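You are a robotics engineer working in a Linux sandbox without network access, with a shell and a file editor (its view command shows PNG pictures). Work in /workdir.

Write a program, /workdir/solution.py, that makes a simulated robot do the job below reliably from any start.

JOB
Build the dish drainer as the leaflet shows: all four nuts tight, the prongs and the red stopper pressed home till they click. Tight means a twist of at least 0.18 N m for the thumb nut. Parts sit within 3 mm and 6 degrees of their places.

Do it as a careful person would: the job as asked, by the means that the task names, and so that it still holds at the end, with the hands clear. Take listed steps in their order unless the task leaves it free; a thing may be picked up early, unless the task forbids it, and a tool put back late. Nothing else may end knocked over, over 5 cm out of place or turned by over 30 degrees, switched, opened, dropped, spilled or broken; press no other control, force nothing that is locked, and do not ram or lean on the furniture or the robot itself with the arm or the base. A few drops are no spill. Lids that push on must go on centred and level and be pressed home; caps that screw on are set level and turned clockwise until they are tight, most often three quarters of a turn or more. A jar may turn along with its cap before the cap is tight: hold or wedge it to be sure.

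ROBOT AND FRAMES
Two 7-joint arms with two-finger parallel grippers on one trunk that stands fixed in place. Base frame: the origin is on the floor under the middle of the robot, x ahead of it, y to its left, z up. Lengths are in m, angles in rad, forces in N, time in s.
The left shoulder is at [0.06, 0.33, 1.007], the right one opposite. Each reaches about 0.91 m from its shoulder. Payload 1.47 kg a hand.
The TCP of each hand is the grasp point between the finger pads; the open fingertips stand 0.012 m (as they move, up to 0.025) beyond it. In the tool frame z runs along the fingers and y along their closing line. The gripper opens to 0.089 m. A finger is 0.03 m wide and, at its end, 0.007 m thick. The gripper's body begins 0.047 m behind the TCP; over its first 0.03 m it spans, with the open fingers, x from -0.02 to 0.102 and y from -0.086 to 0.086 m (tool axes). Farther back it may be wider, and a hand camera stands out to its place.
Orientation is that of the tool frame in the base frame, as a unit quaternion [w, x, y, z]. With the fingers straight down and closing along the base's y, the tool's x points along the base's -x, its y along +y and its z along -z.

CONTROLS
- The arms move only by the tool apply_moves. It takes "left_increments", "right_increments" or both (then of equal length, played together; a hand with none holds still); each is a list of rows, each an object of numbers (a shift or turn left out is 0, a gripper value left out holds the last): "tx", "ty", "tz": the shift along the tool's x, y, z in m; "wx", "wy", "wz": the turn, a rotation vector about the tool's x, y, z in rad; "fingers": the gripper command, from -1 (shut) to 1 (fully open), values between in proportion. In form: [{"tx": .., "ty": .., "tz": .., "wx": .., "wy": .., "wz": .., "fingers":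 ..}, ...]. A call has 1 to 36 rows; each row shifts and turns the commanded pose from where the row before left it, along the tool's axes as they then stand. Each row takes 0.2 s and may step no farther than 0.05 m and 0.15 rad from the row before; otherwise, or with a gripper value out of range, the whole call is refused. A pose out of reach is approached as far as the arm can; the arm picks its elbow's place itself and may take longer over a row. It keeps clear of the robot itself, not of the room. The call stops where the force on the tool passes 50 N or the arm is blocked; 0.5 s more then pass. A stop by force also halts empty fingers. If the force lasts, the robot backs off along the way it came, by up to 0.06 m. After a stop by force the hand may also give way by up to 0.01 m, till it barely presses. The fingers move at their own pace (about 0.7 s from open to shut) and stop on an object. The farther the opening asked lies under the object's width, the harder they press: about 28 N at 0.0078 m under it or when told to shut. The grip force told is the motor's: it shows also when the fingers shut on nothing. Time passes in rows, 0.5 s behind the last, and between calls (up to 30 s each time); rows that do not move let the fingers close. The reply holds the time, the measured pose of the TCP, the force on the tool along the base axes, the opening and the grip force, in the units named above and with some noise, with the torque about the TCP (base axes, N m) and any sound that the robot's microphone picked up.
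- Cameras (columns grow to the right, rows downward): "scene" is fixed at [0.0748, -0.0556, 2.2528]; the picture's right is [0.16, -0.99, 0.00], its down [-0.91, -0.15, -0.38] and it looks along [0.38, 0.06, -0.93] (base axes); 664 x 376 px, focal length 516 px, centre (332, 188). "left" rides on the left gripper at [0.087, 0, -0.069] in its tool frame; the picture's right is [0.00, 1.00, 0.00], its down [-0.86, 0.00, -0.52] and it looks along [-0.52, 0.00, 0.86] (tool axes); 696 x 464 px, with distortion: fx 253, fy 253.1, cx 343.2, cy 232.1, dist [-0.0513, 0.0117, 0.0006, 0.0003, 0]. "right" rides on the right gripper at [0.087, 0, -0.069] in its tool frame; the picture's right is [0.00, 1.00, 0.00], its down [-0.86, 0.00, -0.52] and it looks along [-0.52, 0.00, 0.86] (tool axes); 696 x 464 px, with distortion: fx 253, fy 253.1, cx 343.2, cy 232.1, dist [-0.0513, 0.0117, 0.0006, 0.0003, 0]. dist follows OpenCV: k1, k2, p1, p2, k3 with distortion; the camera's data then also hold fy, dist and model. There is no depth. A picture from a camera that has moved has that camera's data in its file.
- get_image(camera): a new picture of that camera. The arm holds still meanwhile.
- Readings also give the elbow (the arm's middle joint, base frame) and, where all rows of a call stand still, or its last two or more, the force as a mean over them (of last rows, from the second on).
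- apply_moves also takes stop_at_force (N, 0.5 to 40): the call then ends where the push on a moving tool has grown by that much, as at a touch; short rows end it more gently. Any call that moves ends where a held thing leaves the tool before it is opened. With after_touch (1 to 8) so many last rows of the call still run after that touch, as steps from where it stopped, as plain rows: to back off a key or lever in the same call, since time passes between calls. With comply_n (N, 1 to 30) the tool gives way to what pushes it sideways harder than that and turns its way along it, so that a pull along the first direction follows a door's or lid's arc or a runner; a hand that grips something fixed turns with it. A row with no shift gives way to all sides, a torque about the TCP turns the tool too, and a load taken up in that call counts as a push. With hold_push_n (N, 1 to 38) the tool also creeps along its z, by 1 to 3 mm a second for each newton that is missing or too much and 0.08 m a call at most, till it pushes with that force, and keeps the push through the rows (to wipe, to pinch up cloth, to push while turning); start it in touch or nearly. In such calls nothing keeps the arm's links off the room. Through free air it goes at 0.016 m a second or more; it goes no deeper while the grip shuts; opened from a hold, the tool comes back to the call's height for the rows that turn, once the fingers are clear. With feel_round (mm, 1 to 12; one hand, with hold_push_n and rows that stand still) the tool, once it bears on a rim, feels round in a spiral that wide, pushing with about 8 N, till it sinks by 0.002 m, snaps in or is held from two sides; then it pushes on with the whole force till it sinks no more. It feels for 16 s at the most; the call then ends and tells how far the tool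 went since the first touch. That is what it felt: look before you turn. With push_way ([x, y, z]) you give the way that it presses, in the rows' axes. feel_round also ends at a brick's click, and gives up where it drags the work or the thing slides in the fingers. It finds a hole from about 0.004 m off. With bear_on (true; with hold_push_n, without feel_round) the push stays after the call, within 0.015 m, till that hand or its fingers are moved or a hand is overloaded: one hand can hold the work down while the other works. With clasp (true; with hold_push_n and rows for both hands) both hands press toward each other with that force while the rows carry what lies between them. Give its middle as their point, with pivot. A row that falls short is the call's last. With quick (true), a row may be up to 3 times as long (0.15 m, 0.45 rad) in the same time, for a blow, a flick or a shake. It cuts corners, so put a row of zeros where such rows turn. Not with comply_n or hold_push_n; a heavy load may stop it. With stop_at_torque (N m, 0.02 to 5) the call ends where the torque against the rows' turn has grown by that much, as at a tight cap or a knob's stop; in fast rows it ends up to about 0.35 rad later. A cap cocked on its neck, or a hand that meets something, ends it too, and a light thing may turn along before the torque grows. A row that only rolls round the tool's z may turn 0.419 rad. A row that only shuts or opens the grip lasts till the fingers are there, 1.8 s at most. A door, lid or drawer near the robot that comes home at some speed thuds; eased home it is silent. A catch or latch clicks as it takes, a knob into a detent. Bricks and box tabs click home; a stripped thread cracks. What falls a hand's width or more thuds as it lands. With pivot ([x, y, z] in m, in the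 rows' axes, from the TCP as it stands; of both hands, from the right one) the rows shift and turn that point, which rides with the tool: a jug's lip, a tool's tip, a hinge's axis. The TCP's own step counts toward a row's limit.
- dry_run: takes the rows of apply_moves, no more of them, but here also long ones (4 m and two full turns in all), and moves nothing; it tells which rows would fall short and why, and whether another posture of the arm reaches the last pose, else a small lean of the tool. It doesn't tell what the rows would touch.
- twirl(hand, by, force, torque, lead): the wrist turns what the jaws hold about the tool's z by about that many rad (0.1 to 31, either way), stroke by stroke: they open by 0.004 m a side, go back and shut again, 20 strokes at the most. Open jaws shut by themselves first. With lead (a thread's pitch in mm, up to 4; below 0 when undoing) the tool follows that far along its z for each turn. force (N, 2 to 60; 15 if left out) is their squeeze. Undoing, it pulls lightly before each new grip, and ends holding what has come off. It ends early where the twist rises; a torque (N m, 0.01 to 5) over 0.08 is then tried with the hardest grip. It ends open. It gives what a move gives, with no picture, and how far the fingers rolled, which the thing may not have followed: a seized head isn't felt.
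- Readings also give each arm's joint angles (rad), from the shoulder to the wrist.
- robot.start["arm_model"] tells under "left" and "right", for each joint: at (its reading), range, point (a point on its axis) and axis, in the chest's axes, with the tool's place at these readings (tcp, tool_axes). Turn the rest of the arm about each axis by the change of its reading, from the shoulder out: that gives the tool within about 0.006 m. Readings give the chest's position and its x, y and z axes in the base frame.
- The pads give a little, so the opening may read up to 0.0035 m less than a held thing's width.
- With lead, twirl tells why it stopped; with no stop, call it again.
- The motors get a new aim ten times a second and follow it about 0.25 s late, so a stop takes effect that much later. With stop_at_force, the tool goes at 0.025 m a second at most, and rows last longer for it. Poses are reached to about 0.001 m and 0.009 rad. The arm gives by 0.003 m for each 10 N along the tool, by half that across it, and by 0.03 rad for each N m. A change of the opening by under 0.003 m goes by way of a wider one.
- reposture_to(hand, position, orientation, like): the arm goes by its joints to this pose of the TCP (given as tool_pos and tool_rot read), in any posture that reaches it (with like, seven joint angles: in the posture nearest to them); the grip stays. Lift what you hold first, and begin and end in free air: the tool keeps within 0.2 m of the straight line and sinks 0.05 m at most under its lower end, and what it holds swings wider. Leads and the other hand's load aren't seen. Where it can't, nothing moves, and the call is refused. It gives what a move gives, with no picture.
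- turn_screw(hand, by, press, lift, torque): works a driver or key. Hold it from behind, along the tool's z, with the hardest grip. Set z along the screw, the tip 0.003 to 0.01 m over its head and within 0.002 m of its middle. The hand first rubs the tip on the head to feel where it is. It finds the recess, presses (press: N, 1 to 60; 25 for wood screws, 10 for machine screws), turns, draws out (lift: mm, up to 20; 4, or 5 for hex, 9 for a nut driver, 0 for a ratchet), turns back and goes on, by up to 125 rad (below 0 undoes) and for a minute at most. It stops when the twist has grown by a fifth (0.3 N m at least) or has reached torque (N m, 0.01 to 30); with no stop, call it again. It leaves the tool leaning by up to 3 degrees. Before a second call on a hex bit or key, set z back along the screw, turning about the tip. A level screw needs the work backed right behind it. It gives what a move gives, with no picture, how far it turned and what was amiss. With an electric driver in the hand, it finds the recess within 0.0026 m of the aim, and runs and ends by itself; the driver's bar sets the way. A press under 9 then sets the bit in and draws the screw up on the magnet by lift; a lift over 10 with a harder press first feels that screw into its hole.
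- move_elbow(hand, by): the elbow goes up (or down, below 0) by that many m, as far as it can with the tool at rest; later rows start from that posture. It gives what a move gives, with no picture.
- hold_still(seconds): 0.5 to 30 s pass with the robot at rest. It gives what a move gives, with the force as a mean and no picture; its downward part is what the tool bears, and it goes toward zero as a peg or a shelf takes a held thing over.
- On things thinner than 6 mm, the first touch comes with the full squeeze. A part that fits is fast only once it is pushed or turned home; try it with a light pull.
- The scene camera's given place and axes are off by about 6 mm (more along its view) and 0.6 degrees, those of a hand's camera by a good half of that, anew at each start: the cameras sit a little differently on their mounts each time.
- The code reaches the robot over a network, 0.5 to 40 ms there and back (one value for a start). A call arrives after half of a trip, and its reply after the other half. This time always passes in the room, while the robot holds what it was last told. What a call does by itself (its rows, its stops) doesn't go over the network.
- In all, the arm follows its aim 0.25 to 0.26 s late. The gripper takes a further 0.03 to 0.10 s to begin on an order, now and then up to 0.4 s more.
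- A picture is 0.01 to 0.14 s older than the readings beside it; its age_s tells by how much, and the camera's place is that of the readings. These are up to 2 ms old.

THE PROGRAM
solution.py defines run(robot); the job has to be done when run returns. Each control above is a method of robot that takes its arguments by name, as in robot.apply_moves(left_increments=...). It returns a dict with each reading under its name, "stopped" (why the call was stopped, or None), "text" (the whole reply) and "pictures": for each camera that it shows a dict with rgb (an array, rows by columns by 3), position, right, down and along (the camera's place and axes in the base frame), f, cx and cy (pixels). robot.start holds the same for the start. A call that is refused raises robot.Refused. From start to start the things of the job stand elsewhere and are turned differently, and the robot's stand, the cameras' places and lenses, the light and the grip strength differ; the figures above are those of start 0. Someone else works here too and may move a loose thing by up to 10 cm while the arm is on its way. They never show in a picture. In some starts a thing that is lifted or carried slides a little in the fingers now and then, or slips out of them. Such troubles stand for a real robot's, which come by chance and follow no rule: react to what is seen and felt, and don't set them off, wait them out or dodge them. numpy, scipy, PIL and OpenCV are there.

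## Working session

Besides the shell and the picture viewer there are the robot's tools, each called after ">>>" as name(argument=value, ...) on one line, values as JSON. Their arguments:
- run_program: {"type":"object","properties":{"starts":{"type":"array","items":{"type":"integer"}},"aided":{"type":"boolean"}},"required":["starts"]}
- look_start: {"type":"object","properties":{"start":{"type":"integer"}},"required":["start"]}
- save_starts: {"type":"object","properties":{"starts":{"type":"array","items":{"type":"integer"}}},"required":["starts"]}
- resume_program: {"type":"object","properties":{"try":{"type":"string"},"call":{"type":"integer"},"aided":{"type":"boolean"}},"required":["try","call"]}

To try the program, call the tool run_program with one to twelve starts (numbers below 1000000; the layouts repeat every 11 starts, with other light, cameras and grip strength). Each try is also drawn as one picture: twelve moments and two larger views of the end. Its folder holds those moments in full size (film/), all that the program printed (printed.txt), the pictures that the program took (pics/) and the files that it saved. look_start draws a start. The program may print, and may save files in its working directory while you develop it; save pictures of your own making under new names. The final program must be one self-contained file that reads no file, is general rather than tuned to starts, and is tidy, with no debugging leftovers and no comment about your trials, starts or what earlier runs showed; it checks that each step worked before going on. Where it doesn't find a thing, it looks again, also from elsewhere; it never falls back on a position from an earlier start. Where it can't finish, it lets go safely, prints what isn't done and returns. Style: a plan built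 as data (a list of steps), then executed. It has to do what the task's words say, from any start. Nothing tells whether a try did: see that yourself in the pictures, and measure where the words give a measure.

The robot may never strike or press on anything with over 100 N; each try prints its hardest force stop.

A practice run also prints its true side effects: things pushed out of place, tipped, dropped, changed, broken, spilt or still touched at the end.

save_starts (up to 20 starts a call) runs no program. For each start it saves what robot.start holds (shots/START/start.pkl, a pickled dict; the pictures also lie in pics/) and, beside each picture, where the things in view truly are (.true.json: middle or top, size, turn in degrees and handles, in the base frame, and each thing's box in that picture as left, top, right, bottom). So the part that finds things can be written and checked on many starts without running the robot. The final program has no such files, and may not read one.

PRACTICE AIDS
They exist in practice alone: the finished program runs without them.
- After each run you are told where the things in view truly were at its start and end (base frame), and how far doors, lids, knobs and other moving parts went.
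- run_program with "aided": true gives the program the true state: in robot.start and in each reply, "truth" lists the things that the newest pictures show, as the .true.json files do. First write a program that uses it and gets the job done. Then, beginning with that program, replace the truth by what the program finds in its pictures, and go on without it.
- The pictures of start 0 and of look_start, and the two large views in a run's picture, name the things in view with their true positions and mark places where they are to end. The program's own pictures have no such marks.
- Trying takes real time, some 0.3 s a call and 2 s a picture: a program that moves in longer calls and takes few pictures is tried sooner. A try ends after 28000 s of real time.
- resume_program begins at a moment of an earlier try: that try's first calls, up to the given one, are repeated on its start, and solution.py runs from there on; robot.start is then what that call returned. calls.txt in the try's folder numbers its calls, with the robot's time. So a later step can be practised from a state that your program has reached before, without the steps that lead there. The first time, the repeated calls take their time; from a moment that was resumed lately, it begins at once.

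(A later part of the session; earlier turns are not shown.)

```bash
cd /workdir; wc -l src/*.py; cat src/a_geom.py src/c_parts.py
```

```text
  119 src/a_geom.py
  148 src/b_view.py
  340 src/c_parts.py
  200 src/d_vision.py
  200 src/e_world.py
  214 src/f_arm.py
  184 src/g_plan.py
  568 src/h_job.py
 1973 total
"""Builds the dish drainer in the leaflet's order: rails, nuts, hoops, stopper, cups, prongs."""
from collections import Counter, namedtuple
from contextlib import suppress
from functools import lru_cache
from itertools import product

import cv2
import numpy as np
from scipy.ndimage import map_coordinates
from scipy.spatial.transform import Rotation

# ---------------------------------------------------------------------------- geometry
# A pose is a 4 x 4 matrix. Lengths are in m and angles in rad.

MM = 0.001
UP = np.array([0.0, 0.0, 1.0])
TABLE = 0.74


def pose(position=(0, 0, 0), rotvec=(0, 0, 0)):
    out = np.eye(4)
    out[:3, :3] = cv2.Rodrigues(np.array(rotvec, float))[0]
    out[:3, 3] = position
    return out


def shift(x=0.0, y=0.0, z=0.0):
    return pose((x, y, z))


def upright(position, yaw=0.0):
    return pose(position, (0, 0, yaw))


def spin(yaw):
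    return pose(rotvec=(0, 0, yaw))


def inverse(frame):
    return np.linalg.inv(frame)


def apply(frame, points):
    return np.asarray(points, float) @ frame[:3, :3].T + frame[:3, 3]


def rotvec_of(frame):
    return Rotation.from_matrix(frame[:3, :3]).as_rotvec()


def yaw_of(frame):
    return np.arctan2(frame[1, 0], frame[0, 0])


def tilt_of(frame):
    return np.arccos(np.clip(frame[2, 2], -1, 1))


def wrap(angle):
    return (angle + np.pi) % (2 * np.pi) - np.pi


def norm(vectors):
    return np.linalg.norm(vectors, axis=-1)


def unit(vectors):
    return vectors / np.maximum(norm(vectors), 1e-12)[..., None]


def circle(count):
    angles = np.linspace(0, 2 * np.pi, count, endpoint=False)
    return np.c_[np.cos(angles), np.sin(angles), np.zeros(count)]


def box(xs, ys, zs):
    return np.array([(x, y, z) for x in xs for y in ys for z in zs], float)


def nudged(frame, step):
    """The pose shifted by step[:3] and turned about its own origin by step[3:], along the base axes."""
    out = pose(rotvec=step[3:6]) @ frame
    out[:3, 3] = frame[:3, 3] + step[:3]
    return out


def difference(goal, start):
    """The step that nudged() needs to take start to goal."""
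    return np.r_[goal[:3, 3] - start[:3, 3], rotvec_of(goal @ inverse(start))]


def tool_pose(position, yaw, lean=0.0):
    """Fingers down with the camera on the side yaw; lean swings the fingertips toward that side."""
    return upright(position, yaw) @ pose(rotvec=(0, -lean, 0)) @ pose(rotvec=(np.pi, 0, 0))


# ---------------------------------------------------------------------------- the gripper's shape

FULLY_OPEN = 88.7 * MM
FINGER_HALF_WIDTH = 15.5 * MM


def fingertip(opening):
    """How far the fingertips stand beyond the TCP: they swing on links 55 mm long."""
    return np.sqrt(0.055 ** 2 - (opening / 2 - 0.0089) ** 2) - 0.0297


def finger_blocks(opening):
    """The corners of the fingers and of their links, in tool axes."""
    inner, tip, wide = opening / 2, fingertip(opening), (-FINGER_HALF_WIDTH, FINGER_HALF_WIDTH)
    end = box(wide, (inner, inner + 0.007), [tip])
    neck = box(wide, (inner, inner + 0.015), [tip - 0.008])
    root = box(wide, (inner, inner + 0.015), [tip - 0.037])
    knuckle = box(wide, (inner, inner + 0.036), [tip - 0.056])
    hinge = box(wide, (0.008, 0.075), [-0.06])
    faces = [end, neck, root, knuckle, hinge]
    return [np.vstack(pair) * [1, side, 1] for pair in zip(faces, faces[1:]) for side in (1, -1)]


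# ---------------------------------------------------------------------------- the parts
# A part's frame has its origin in the middle of its foot and z up as it stands in the drainer.

SHALLOW_GRIPS = np.array([0, 3.5, 6, 10]) * MM


def chroma(rgb):
    return np.log((rgb[..., ::2] + 6) / (rgb[..., 1:2] + 6))


def likeness(rgb, colour, tolerance):
    """Near 1 where a pixel has the hue and saturation of colour, whatever its brightness."""
    return np.exp(-((chroma(rgb) - chroma(np.float32(colour))) ** 2).sum(-1) / (2 * tolerance ** 2))


def darkness(rgb, size):
    """Near 1 on dark patches that are less than size pixels wide."""
    level = np.log(rgb[..., 0] + 10)
    return np.minimum(cv2.morphologyEx(level, cv2.MORPH_BLACKHAT, np.ones((size, size), np.uint8)), 1)


def paleness(rgb):
    """1 on grey or white, 0 on wood."""
    return np.clip((0.6 - np.log((rgb[..., 0] + 6) / (rgb[..., 2] + 6))) / 0.25, 0, 1)


def ring_edge(centre, radius, side=1):
    """Points, directions and normals along a level circle; the normals point in if side is -1."""
    spokes = circle(max(10, int(2 * np.pi * radius / (2.5 * MM))))
    return np.array([np.add(centre, radius * spokes), np.cross(UP, spokes), side * spokes])


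def straight_edge(start, end, normal):
    points = np.linspace(start, end, int(norm(np.subtract(end, start)) / (4 * MM)))
    return np.array(np.broadcast_arrays(points, unit(points[1] - points[0]), np.array(normal, float)))


def placed_edges(view, frame, edges):
    return edge_outline(view, apply(frame, edges[0]), *(edges[1:] @ frame[:3, :3].T))


class Kind:
    """A kind of thing.

    pieces are convex point sets that make up its body, and period is the turn after which it looks the same. About its
    x axis it stands at one of the angles stands, and lies near one of falls after a fall. Along its outline the picture
    drops in channel; evidence() is high at its inside probes and low at its outside ones. It meets its seat at the
    height entry, is in place once it is less than slack over it, and then sits near one of the poses slants. play is
    how exactly a grip fixes its pose; a small part shows too little of itself to be measured anew after it has slid."""

    period, cell, count, least_score, least_match, sure_match = 2 * np.pi, 2 * MM, 1, 0.25, 0.55, 0.65
    stands, perch, spread = (0.0,), 0.0, np.array([4 * MM, 4 * MM, 0, 0, 0, 0.05])
    leans, banks, offsets, rises = (0.0, 0.15, -0.15, 0.3, -0.3, 0.45, -0.45, 0.6, 0.75), (0.0,), (0.0,), (0.0,)
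    gap, slack, slants, press, clicks, small = 10 * MM, 3 * MM, [pose()], 12, False, False
    play = np.array([1.5 * MM, 0.7 * MM, 1 * MM, 0.005, 0.01, 0.003])

    def grips(self, fallen):
        """The ways to hold it: how awkward each is, and the tool's pose in the part's frame."""
        for lean, bank, offset, rise in product(self.leans, self.banks, self.offsets, self.rises):
            level = rise + max(self.grip_height, min(2.5 * MM + FINGER_HALF_WIDTH * abs(np.sin(lean)), 11 * MM))
            uncovered = max(level - offset * np.tan(lean) - self.grip_height, 0) if self.small else 0
            if not self.small or self.grip_height + uncovered < 12 * MM + rise / 5:
                tips = pose((offset, 0, level), (bank, 0, 0)) @ tool_pose((0, 0, 0), 0, lean)
                yield (2.5 * abs(lean) + 0.4 * bool(offset) + 30 * abs(offset) + 100 * uncovered + (350 * rise) ** 2,
                       tips @ shift(z=self.grip_depth - fingertip(self.width)))

    def outlines(self, view, frame):
        return [(self.channel, *hull_outline(view, [apply(frame, piece) for piece in self.pieces]))]


class Base(Kind):
    """It stands level while the share stance of it is on the table. Beyond that, its near end drops by up to sag."""

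    name, cell, channel, least_match = "base", 4 * MM, (0, 0.3, 0.7), 0.5
    half, stance, sag = np.array([170, 120]) * MM, 0.8, 8 * MM
    floor, rim_top, post_top, stud_top, ring_top, drain_top, peg_top = np.array([8, 20, 20, 49, 17, 16, 21]) * MM
    studs = np.array([(-146, 82), (74, 82), (-146, -28), (74, -28)]) * MM
    rails = studs.reshape(2, 2, 2).mean(1)
    rings = np.array([(127, 72), (127, -10)]) * MM
    pegs = np.array([(40, -86), (-40, -86), (-120, -86)]) * MM
    drain = np.array([127, -86]) * MM

    def __init__(self):
        self.pieces = [box(*np.outer(self.half, (-1, 1)), (0, self.floor))]
        edges, inside, outside = [], [], []
        for out in circle(4):
            along = np.cross(UP, out)
            middle = out * np.r_[self.half, 0] + self.rim_top * UP
            ends = middle + np.outer((-1, 1), along * np.r_[self.half, 0])
            short = ends + np.outer((20 * MM, -20 * MM), along)
            edges += [straight_edge(*short, out), straight_edge(*(short - 3 * MM * out), -out)]
            inside.append(np.linspace(*short, 7) - 10 * MM * out)
            outside.append(np.linspace(*short, 7) + 10 * MM * out)
            wall = np.vstack([ends, ends - 3 * MM * out])
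            self.pieces.append(np.vstack([wall, wall * [1, 1, 0]]))
        rounds = [(ring, self.ring_top, 31.6, 28.1) for ring in self.rings] + [(self.drain, self.drain_top, 11.7, 8.1)]
        for centre, top, outer, inner in rounds:
            edges += [ring_edge((*centre, top), outer * MM), ring_edge((*centre, top), inner * MM, -1)]
        rounds += [(stud, self.post_top, 11, 0) for stud in self.studs]
        rounds += [(stud, self.stud_top, 3, 0) for stud in self.studs]
        rounds += [(peg, self.peg_top, 3.5, 0) for peg in self.pegs]
        for centre, top, outer, _ in rounds:
            self.pieces.append(np.vstack([circle(16) * outer * MM + (*centre, z) for z in (0, top)]))
        self.edges, self.inside, self.outside = np.hstack(edges), np.vstack(inside), np.vstack(outside)

    def evidence(self, rgb):
        return paleness(rgb)

    def outlines(self, view, frame):
        return [(self.channel, *placed_edges(view, frame, self.edges))]


class Leaflet(Kind):
    """Its origin is the middle of its lower edge, and it leans back toward +x."""

    name, cell, channel, least_score = "leaflet", 4 * MM, (0, 0, 1), 0.5
    half_width, length, slope = 0.21, 0.297, np.array([0.5, 0, 0.866])

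    def __init__(self):
        rungs = [box([0], (-self.half_width, self.half_width), [0]) + rise * self.slope
                 for rise in np.linspace(0, self.length, 25)]
        self.pieces = [np.vstack(pair) for pair in zip(rungs, rungs[1:])]
        self.edges = np.hstack([straight_edge(*rungs[0], -self.slope),
                                straight_edge(rungs[0][0], rungs[12][0], (0, -1, 0)),
                                straight_edge(rungs[0][1], rungs[12][1], (0, 1, 0))])
        points, _, normals = self.edges[:, ::8]
        self.inside, self.outside = points - 14 * MM * normals, points + 14 * MM * normals

    def evidence(self, rgb):
        return paleness(rgb)

    def outlines(self, view, frame):
        return [(self.channel, *placed_edges(view, frame, self.edges))]


class Rail(Kind):
    name, count, period, channel, least_score = "rail", 2, np.pi, (-1, 0, 0), 0.15
    length, width, height, entry, slack, grip_height, grip_depth = np.array([250, 22, 16, 29, 5, 3, 0]) * MM
    offsets, rises, press, falls = np.array([0, 30, -30, 60, -60]) * MM, SHALLOW_GRIPS, 0, (0.0,)
    holes, hole_radius = np.array([-75, -45, -15, 15, 45, 75]) * MM, 2.9 * MM

    def __init__(self):
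        self.pieces = [box((-self.length / 2, self.length / 2), (-self.width / 2, self.width / 2), (0, self.height))]
        self.inside = box(np.r_[-110 * MM, self.holes, 110 * MM], [0], [self.height])
        self.outside, self.ends = (self.inside[1:] + self.inside[:-1]) / 2, self.inside[[0, -1]] * [1, 1, 0]
        self.edges = np.hstack([ring_edge(centre, self.hole_radius) for centre in self.inside])

    def evidence(self, rgb):
        return darkness(rgb, 17)

    def grips(self, fallen):
        if not fallen:
            return super().grips(fallen)
        edge = pose((0, -3 * MM, self.height / 2), (np.pi / 2, 0, 0))
        return [(2.5 * abs(lean), edge @ tool_pose((0, 0, 0), yaw, lean) @ shift(z=-fingertip(self.height)))
                for yaw in (0, np.pi) for lean in self.leans[:5]]

    def outlines(self, view, frame):
        holes = [(self.channel, *placed_edges(view, frame, self.edges))] if frame[2, 2] > 0.7 else []
        return holes + BAR.outlines(view, frame)


class Bar(Kind):
    """A rail's body, which shows against anything pale however the rail lies."""

    name, channel, falls = "bar", (0.7, 0, -1), (0.0,)

    def __init__(self):
        self.pieces = Rail().pieces
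        self.inside = box(np.linspace(-118, 118, 9), [0], [8]) * MM
        self.outside = np.vstack([box((-90, 0, 90), (-24, 24), [8]), box((-137, 137), [0], [8])]) * MM

    def evidence(self, rgb):
        return cv2.morphologyEx(likeness(rgb, WOOD, 0.3), cv2.MORPH_TOPHAT, np.ones((51, 51), np.uint8))


class Sockets(Kind):
    """The holes for the hoops in both rails, in the base's frame."""

    name, channel, spread = "sockets", Rail.channel, np.array([1 * MM, 1 * MM, 0, 0, 0, 0.005])

    def __init__(self):
        centres = box(Base.rails[0, 0] + Rail.holes, Base.rails[:, 1], [Base.post_top + Rail.height])
        self.edges = np.hstack([ring_edge(centre, Rail.hole_radius) for centre in centres])

    def outlines(self, view, frame):
        return [(self.channel, *placed_edges(view, frame, self.edges))]


class Hoop(Kind):
    name, count, period, channel = "hoop", 6, np.pi, (-1, 0, 0)
    half_span, top, bend, width, height = np.array([55, 85.3, 25.5, 4.6, 87.6]) * MM
    entry, slack, gap, grip_height, grip_depth = np.array([13, 4, 7, 85.3, 12]) * MM
    leans, banks, press = (0.0, 0.15, -0.15, 0.3, 0.45, 0.6), (0.3, -0.3), 0
    play = np.array([1.5 * MM, 0.7 * MM, 1 * MM, 0.02, 0.01, 0.003])
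    stands, perch, falls = (-0.06, 0.06), 0.7 * MM, (0.0, 0.5, 1.0, 1.4, np.pi / 2)
    spread = np.array([4 * MM, 4 * MM, 0, 0.04, 0, 0.05])
    slants = [pose((0, 7 * MM * tilt, 0), (tilt, 0, 0)) for tilt in np.linspace(-0.14, 0.14, 7)]

    def __init__(self):
        knee = np.array([self.half_span, 0, self.top - self.bend])
        arc = knee + self.bend * (circle(32)[:8, [0, 2, 1]] - [1, 0, 0])
        side = np.vstack([np.linspace([self.half_span, 0, 0], knee, 12, endpoint=False), arc,
                          np.linspace([self.half_span - self.bend, 0, self.top], [2.5 * MM, 0, self.top], 6)])
        self.wire = np.vstack([side, side[::-1] * [-1, 1, 1]])
        ball = np.vstack([np.eye(3), -np.eye(3)]) * self.width / 2
        joints = self.wire[[0, 12, 15, 17, 20, 31, 34, 36, 39, 51]]
        self.pieces = [np.vstack([start + ball, end + ball]) for start, end in zip(joints, joints[1:])]
        self.inside = self.wire[[5, 11, 16, 20, 23, 28, 31, 35, 40, 46]]
        self.outside = np.vstack([self.inside[3:7] + (0, side * 10 * MM, 0) for side in (-1, 1)])

    def evidence(self, rgb):
        return darkness(rgb, 17)

    def outlines(self, view, frame):
        wire = apply(frame, self.wire[1:-1])
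        along = unit(np.gradient(wire, axis=0))
        aside = unit(np.cross(along, wire - view.eye))
        return [(self.channel, *edge_outline(view, wire + side * self.width / 2, along, side))
                for side in (aside, -aside)]


class Turned(Kind):
    """A round part, whose profiles give (height, radius) pairs in mm for each of its pieces."""

    period, offsets, falls = 0.0, np.array([0, 8, -8]) * MM, (0.0, 1.0, np.pi / 2)

    def __init__(self):
        self.pieces = [np.vstack([circle(32) * radius + z * UP for z, radius in profile]) * MM
                       for profile in self.profiles]
        spokes = np.vstack([circle(4) * 0.3 * self.width, [0, 0, 0]])
        self.inside = np.vstack([spokes + share * self.height * UP for share in (0.25, 0.9)])
        self.outside = circle(12) * (np.vstack(self.pieces)[:, 0].max() + 9 * MM)

    def grips(self, fallen):
        if not fallen:
            return super().grips(fallen)
        waist = max(self.grip_height - self.grip_depth, 10 * MM) * UP
        return [(0.0, tool_pose(waist, 0, lean) @ shift(z=4 * MM * (abs(np.cos(lean)) < 0.4) - fingertip(self.width)))
                for lean in np.arange(-3, 3.1, 0.125)]

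    def evidence(self, rgb):
        return likeness(rgb, self.colour, 0.1 + 0.25 * norm(chroma(np.float32(self.colour))))


class Nut(Turned):
    name, count, colour, channel, least_match, sure_match = "nut", 4, (38, 36, 35), (-1, 0, 0), 0.5, 0.75
    profiles = [[(0, 9), (4.3, 9)], [(4.3, 12.7), (16, 12.7)]]
    width, height, entry, slack, grip_height, grip_depth = np.array([26, 16, 13, 9.5, 3, 0]) * MM
    small, press, rises, stands, falls = True, 0, SHALLOW_GRIPS, (0.0, np.pi), (0.0, np.pi / 2, np.pi)
    slants = [shift(z=rise * MM) for rise in (0, 3, 6)]

    def evidence(self, rgb):
        return darkness(rgb, 91) * likeness(rgb, self.colour, 0.3)


class Stopper(Turned):
    name, colour, channel, least_match, sure_match = "stopper", (149, 43, 30), (0.5, -1, 0), 0.45, 0.85
    profiles = [[(0, 7.5), (7, 7.5)], [(7, 12), (14, 12), (16, 11.6)]]
    width, height, entry, grip_height, grip_depth = np.array([24, 16, 7, 7.5, 0]) * MM
    small, clicks, rises, stands, falls = True, True, SHALLOW_GRIPS, (0.0, np.pi), (0.0, 0.95, np.pi / 2, np.pi)


class GreenCup(Turned):
    name, colour, channel = "green cup", (53, 73, 54), (-1, 1, 0)
    profiles = [[(0, 27), (88, 27)]]
    width, height, entry, slack, grip_height, grip_depth = np.array([54, 88, 9, 4, 68, 14]) * MM


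class PinkCup(GreenCup):
    name, colour, channel = "pink cup", (110, 52, 53), (0.5, -1, 0.5)


class Prong(Turned):
    name, count, colour, channel, clicks = "prong", 3, (39, 62, 50), (-1, 0.5, 0.3), True
    profiles = [[(0, 14), (4, 14)], [(4, 7.5), (81, 6.6), (85, 4.8), (87, 1)]]
    width, height, entry, grip_height, grip_depth = np.array([15, 87, 13, 66, 14]) * MM


BASE, LEAFLET, BAR, SOCKETS = Base(), Leaflet(), Bar(), Sockets()
PARTS = RAIL, HOOP, GREEN_CUP, PINK_CUP, PRONG, STOPPER, NUT = \
    Rail(), Hoop(), GreenCup(), PinkCup(), Prong(), Stopper(), Nut()
RAIL_TOP = BASE.post_top + RAIL.height

# Each part's pose in the base's frame, in the leaflet's order.
SEATS = {kind: [upright((*place, height), np.pi / 2 * (kind is HOOP)) for place in places] for kind, places, height in [
    (RAIL, BASE.rails, BASE.post_top),
    (NUT, BASE.studs, RAIL_TOP),
    (HOOP, [BASE.rails.mean(0) + (hole, 0) for hole in RAIL.holes], RAIL_TOP - HOOP.entry),
    (STOPPER, [BASE.drain], BASE.drain_top - STOPPER.entry),
    (GREEN_CUP, BASE.rings[:1], BASE.floor),
    (PINK_CUP, BASE.rings[1:], BASE.floor),
    (PRONG, BASE.pegs, BASE.floor)]}


class Thing:
    """A thing as last seen. match is the share of its outline that showed.

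    Once it is built in, seat is its place and slant its pose there."""

    def __init__(self, kind, frame, score=0.0):
        self.kind, self.frame, self.score = kind, frame, score
        self.match, self.examined = 0.0, False
        self.seat, self.slant, self.tight = None, pose(), False

    @property
    def position(self):
        return self.frame[:3, 3]

    @property
    def middle(self):
        return apply(self.frame, self.kind.inside.mean(0))

    @property
    def fallen(self):
        return tilt_of(self.frame) > 0.35

    @property
    def pieces(self):
        return [apply(self.frame @ self.slant, piece) for piece in self.kind.pieces]

    @property
    def bottom(self):
        return np.vstack(self.pieces)[:, 2].min()

    @property
    def footprint(self):
        return cv2.convexHull(np.vstack(self.pieces)[:, :2].astype(np.float32))[:, 0]

    def adopt(self, sighting):
        """Takes the pose of a new sighting, without swapping ends."""
        swapped = self.kind.period == np.pi and self.frame[:3, 0] @ sighting.frame[:3, 0] < 0
        self.frame, self.match = sighting.frame @ spin(np.pi * swapped), sighting.match

    def overlaps(self, other):
        shared = cv2.intersectConvexConvex(self.footprint / MM, other.footprint / MM)[0]
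        smaller = min(cv2.contourArea(thing.footprint / MM) for thing in (self, other))
        return shared > 0.3 * smaller or norm(self.position - other.position) < 15 * MM
```

```bash
cd /workdir; cat src/g_plan.py
```

```text
# ---------------------------------------------------------------------------- choosing grips and ways

CARRY_HEIGHT = TABLE + 0.125
RELEASE_GAP = 5 * MM
FLUTE = np.pi / 6
Carry = namedtuple("Carry", "cost arm thing grip opening target")


def lattice(corners, spacing):
    """Points on the faces of a block whose corners are ordered as box() orders them."""
    block = corners.reshape(2, 2, 2, 3)
    for axis in range(3):
        count = int(norm(np.diff(block, axis=axis)).max() / spacing) + 2
        block = np.linspace(block.take(0, axis), block.take(1, axis), count, axis=axis)
    surface = np.ones(block.shape[:3], bool)
    surface[1:-1, 1:-1, 1:-1] = False
    return block[surface]


@lru_cache(maxsize=64)
def gripper_points(opening):
    """Points on the fingers, the gripper's body, the camera and the wrist, in tool axes."""
    fingers = finger_blocks(opening)
    body = [box((-38, 38), (-66, 66), (-150, -58)) * MM, box((38, 120), (-25, 25), (-110, -54)) * MM]
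    return np.vstack([lattice(block, 4 * MM) for block in fingers[:4]]
                     + [lattice(block, 9 * MM) for block in fingers[4:] + body]
                     + [lattice(box((-50, 50), (-50, 50), (-300, -150)) * MM, 30 * MM)])


def raised(tool, points):
    """The tool's pose, lifted until these points on it pass over everything that stands on the table."""
    return shift(z=max(0.0, CARRY_HEIGHT - apply(tool, points)[:, 2].min())) @ tool


def backed_off(tool, height):
    """The tool's pose, lifted by height in the plane of the finger pads."""
    way = UP - tool[2, 1] * tool[:3, 1]
    return shift(*height * way / way[2]) @ tool


def best_turn(world, obstacles, arm, kind, frame, grip, opening):
    """Of the turns that leave a part at frame looking the same, the one that suits the grip best, and its cost."""
    best, first = (np.inf, None), 0.0 if kind.period else np.arctan2(-frame[2, 0], frame[2, 1])
    swept = np.vstack([gripper_points(opening), gripper_points(kind.width + 4 * MM)])
    for turn in first + np.arange(0, 2 * np.pi - 0.01, kind.period or np.pi / 12):
        tool = frame @ spin(turn) @ grip
        high = shift(z=CARRY_HEIGHT - frame[2, 3]) @ tool
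        from_above = tool[2, 2] < -0.3 and abs(tool[2, 1]) < (0.75 if kind is RAIL else 0.6)
        if from_above and arm.reaches(tool) and arm.reaches(high):
            room = world.room(obstacles, apply(tool, swept))
            cost = (np.inf, 8, 3, 1, 0.3, 0)[room] + max(arm.strain(tool), arm.strain(high))
            best = min(best, (cost, spin(turn)), key=lambda option: option[0])
    return best


def plan_carry(world, arms, thing, target, obstacles=None):
    """The easiest way for one arm to take a thing to target, or None. grip is the tool's pose in the thing's frame."""
    kind, best = thing.kind, None
    obstacles = world.obstacles([thing]) if obstacles is None else obstacles
    options = [(effort + extra, grip, kind.width + 2 * gap)
               for effort, grip in kind.grips(thing.fallen) for extra, gap in ((0, kind.gap), (1.5, kind.gap / 2))]
    for (effort, grip, opening), arm in product(sorted(options, key=lambda option: option[0]), arms):
        if best and effort > best.cost:
            break
        taking, take = best_turn(world, obstacles, arm, kind, thing.frame, grip, opening)
        if take is None:
            continue
        leaving, leave = best_turn(world, obstacles, arm, kind, target, grip, kind.width + 2 * RELEASE_GAP)
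        if leave is not None and (best is None or effort + taking + leaving < best.cost):
            best = Carry(effort + taking + leaving, arm, thing, take @ grip, opening, target @ leave @ inverse(take))
    return best


def lies_over(rail, target):
    """Whether a loose rail has both of its ends over the studs of the seat at target."""
    return np.all(norm((np.abs(apply(inverse(target) @ rail.frame, RAIL.ends)) - RAIL.ends[1])[:, :2]) < 12 * MM)


def free_places(world, thing, near, keep_out=()):
    """Poses where a thing can stand with room around it, the nearest to the given point first."""
    heights = world.heights([thing])
    taken = ((heights > world.floor + 1 * MM) | (world.table == 0)).astype(np.uint8)
    for corners in keep_out:
        world.paint(taken, corners, 1)
    room = cv2.distanceTransform(1 - taken, cv2.DIST_L2, 3) * world.grid.cell
    spots = box(np.arange(0.25, 0.8, 0.02), np.arange(-0.5, 0.5, 0.02), [TABLE])
    places = []
    for spot in spots[np.argsort(norm(spots[:, :2] - near[:2]))]:
        for yaw in (0, np.pi / 2) if thing.kind.period else (0,):
            place = upright((*spot[:2], world.floor_at(spot) + 4 * MM), yaw)
            spare = world.grid.read(room, apply(place, thing.kind.inside)).min()
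            if spare > 30 * MM and all(norm(spot - other[:3, 3]) > 0.05 for other in places):
                places.append(place)
    return places


def plan_move(world, arms, thing, near, keep_out=(), onward=None):
    """A carry that stands a thing on a free place, from which it can be taken to onward if that is given, or None.

    If a fallen thing can't be stood up in one go, it is laid where it can; a rail is left to tip onto its foot."""
    kind, obstacles, places = thing.kind, world.obstacles([thing]), free_places(world, thing, near, keep_out)[:25]
    stages = [(place, onward) for place in places]
    if thing.fallen:
        lying = Thing(kind, pose(rotvec=(min(tilt_of(thing.frame), 0.76 if kind is RAIL else 1.6), 0, 0)))
        rest = shift(*-lying.middle[:2], -lying.bottom) @ lying.frame
        stages += [(place @ spin(yaw) @ rest, None if kind is RAIL else place)
                   for place in places[:12] for yaw in np.arange(0, 6, kind.period or np.pi / 4)]
    options = []
    for place, goal in stages:
        first = plan_carry(world, arms, thing, place, obstacles)
        second = first and (first if goal is None else plan_carry(world, arms, Thing(kind, place), goal, obstacles))
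        if second:
            options.append((first.cost + second.cost, first))
            if options[-1][0] < 8 or len(options) == 12:
                break
    return min(options, key=lambda option: option[0], default=(0, None))[1]


def plan_strokes(world, arm, nut):
    """The longest stroke, in whole flutes, through which the arm can turn a nut: where it starts, and its size."""
    obstacles, points = world.obstacles([nut]), gripper_points(NUT.width + 2 * RELEASE_GAP)
    centre = nut.position + (4.5 * MM + fingertip(NUT.width)) * UP
    best, run = (0.0, 0), 0
    for yaw in arm.bearing(tool_pose(centre, 0)) + FLUTE * np.arange(-4.5, 5):
        tool = tool_pose(centre, yaw)
        free = arm.reaches(shift(z=0.04) @ tool) and world.room(obstacles, apply(tool, points)) >= 4
        run = run + 1 if free else 0
        if run - 1 > best[1]:
            best = yaw, run - 1
    return tool_pose(centre, best[0]), best[1] * FLUTE


def plan_hoop_grip(world, arms, hoop, busy):
    """An arm, and a grip in the hoop's frame, that has the pads upright on both sides of the hoop's bar."""
    obstacles = world.obstacles([thing for thing in world.parts if thing.kind is HOOP])
    bar, options = shift(z=HOOP.top), []
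    for arm, lean in product(arms, HOOP.leans):
        grip = tool_pose((0, 0, 0), 0, lean) @ shift(z=5.5 * MM - fingertip(HOOP.width))
        cost, turn = best_turn(world, obstacles, arm, HOOP, hoop.frame @ bar, grip, HOOP.width + 2 * RELEASE_GAP)
        if turn is not None:
            options.append((cost + 5 * abs(lean) + (arm is not busy), arm, bar @ turn @ grip))
    if not options:
        raise Trouble("no hand can get at the hoop")
    return min(options, key=lambda option: option[0])[1:]


def out_of_reach(arms, base, seats):
    """How many spots at and just beside these seats no upright hand reaches, on a base at this pose."""
    spots = [apply(base, (*seat[:2, 3], 0.11)) + (x * MM, 0, 0) for seat in seats for x in (-10, -5, 0, 5, 10)]
    return sum(not any(arm.reaches(tool_pose(spot, arm.bearing(tool_pose(spot, 0)))) for arm in arms) for spot in spots)


def plan_slide(world, arms, seats, support):
    """The nearest pose of the base that has these seats within reach, as far as there is room.

    The base overhangs the table no more than that needs, and keeps the share support of its near half on it."""
    heights, options = world.heights([world.base, *world.parts]), []
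    for way in (1, -1):
        for distance in np.arange(0, 0.16, 5 * MM):
            frame = shift(x=way * distance) @ world.base.frame
            if distance and world.grid.read(heights, apply(frame, 0.97 * BASE.edges[0])).max() > TABLE + 1 * MM:
                break
            overhangs = [not world.bears(frame, share) for share in np.linspace(support, 1, 25)]
            options.append(((overhangs[0], out_of_reach(arms, frame, seats), sum(overhangs), distance), frame))
            if not any(options[-1][0][:3]):
                break
    return min(options, key=lambda option: option[0])[1]


def plan_rim_grip(world, arms, start, goal, opening):
    """An arm, and a grip on the base's near or else far rim in its own frame, to slide it from start to goal."""
    obstacles, options = world.obstacles(), []
    near = min(circle(4), key=lambda side: start[0, :3] @ side)
    for (effort, out), offset, side in product([(0, near), (10, -near)], np.arange(-0.09, 0.1, 0.015), (-1, 1)):
        point = out * (np.r_[BASE.half, 0] - 1.5 * MM) + offset * np.cross(UP, out) + (11 * MM + fingertip(0.004)) * UP
        grip = tool_pose(point, np.arctan2(out[1], out[0]) + side * np.pi / 2)
        room = world.room(obstacles, apply(start @ grip, gripper_points(opening)))
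        options += [(effort + 10 * abs(offset) - room, arm, grip) for arm in arms if room
                    and all(arm.reaches(shift(z=0.11) @ frame @ grip) for frame in (start, goal))]
    if not options:
        raise Trouble("no hand can get at the base's rim")
    return min(options, key=lambda option: option[0])[1:]
```

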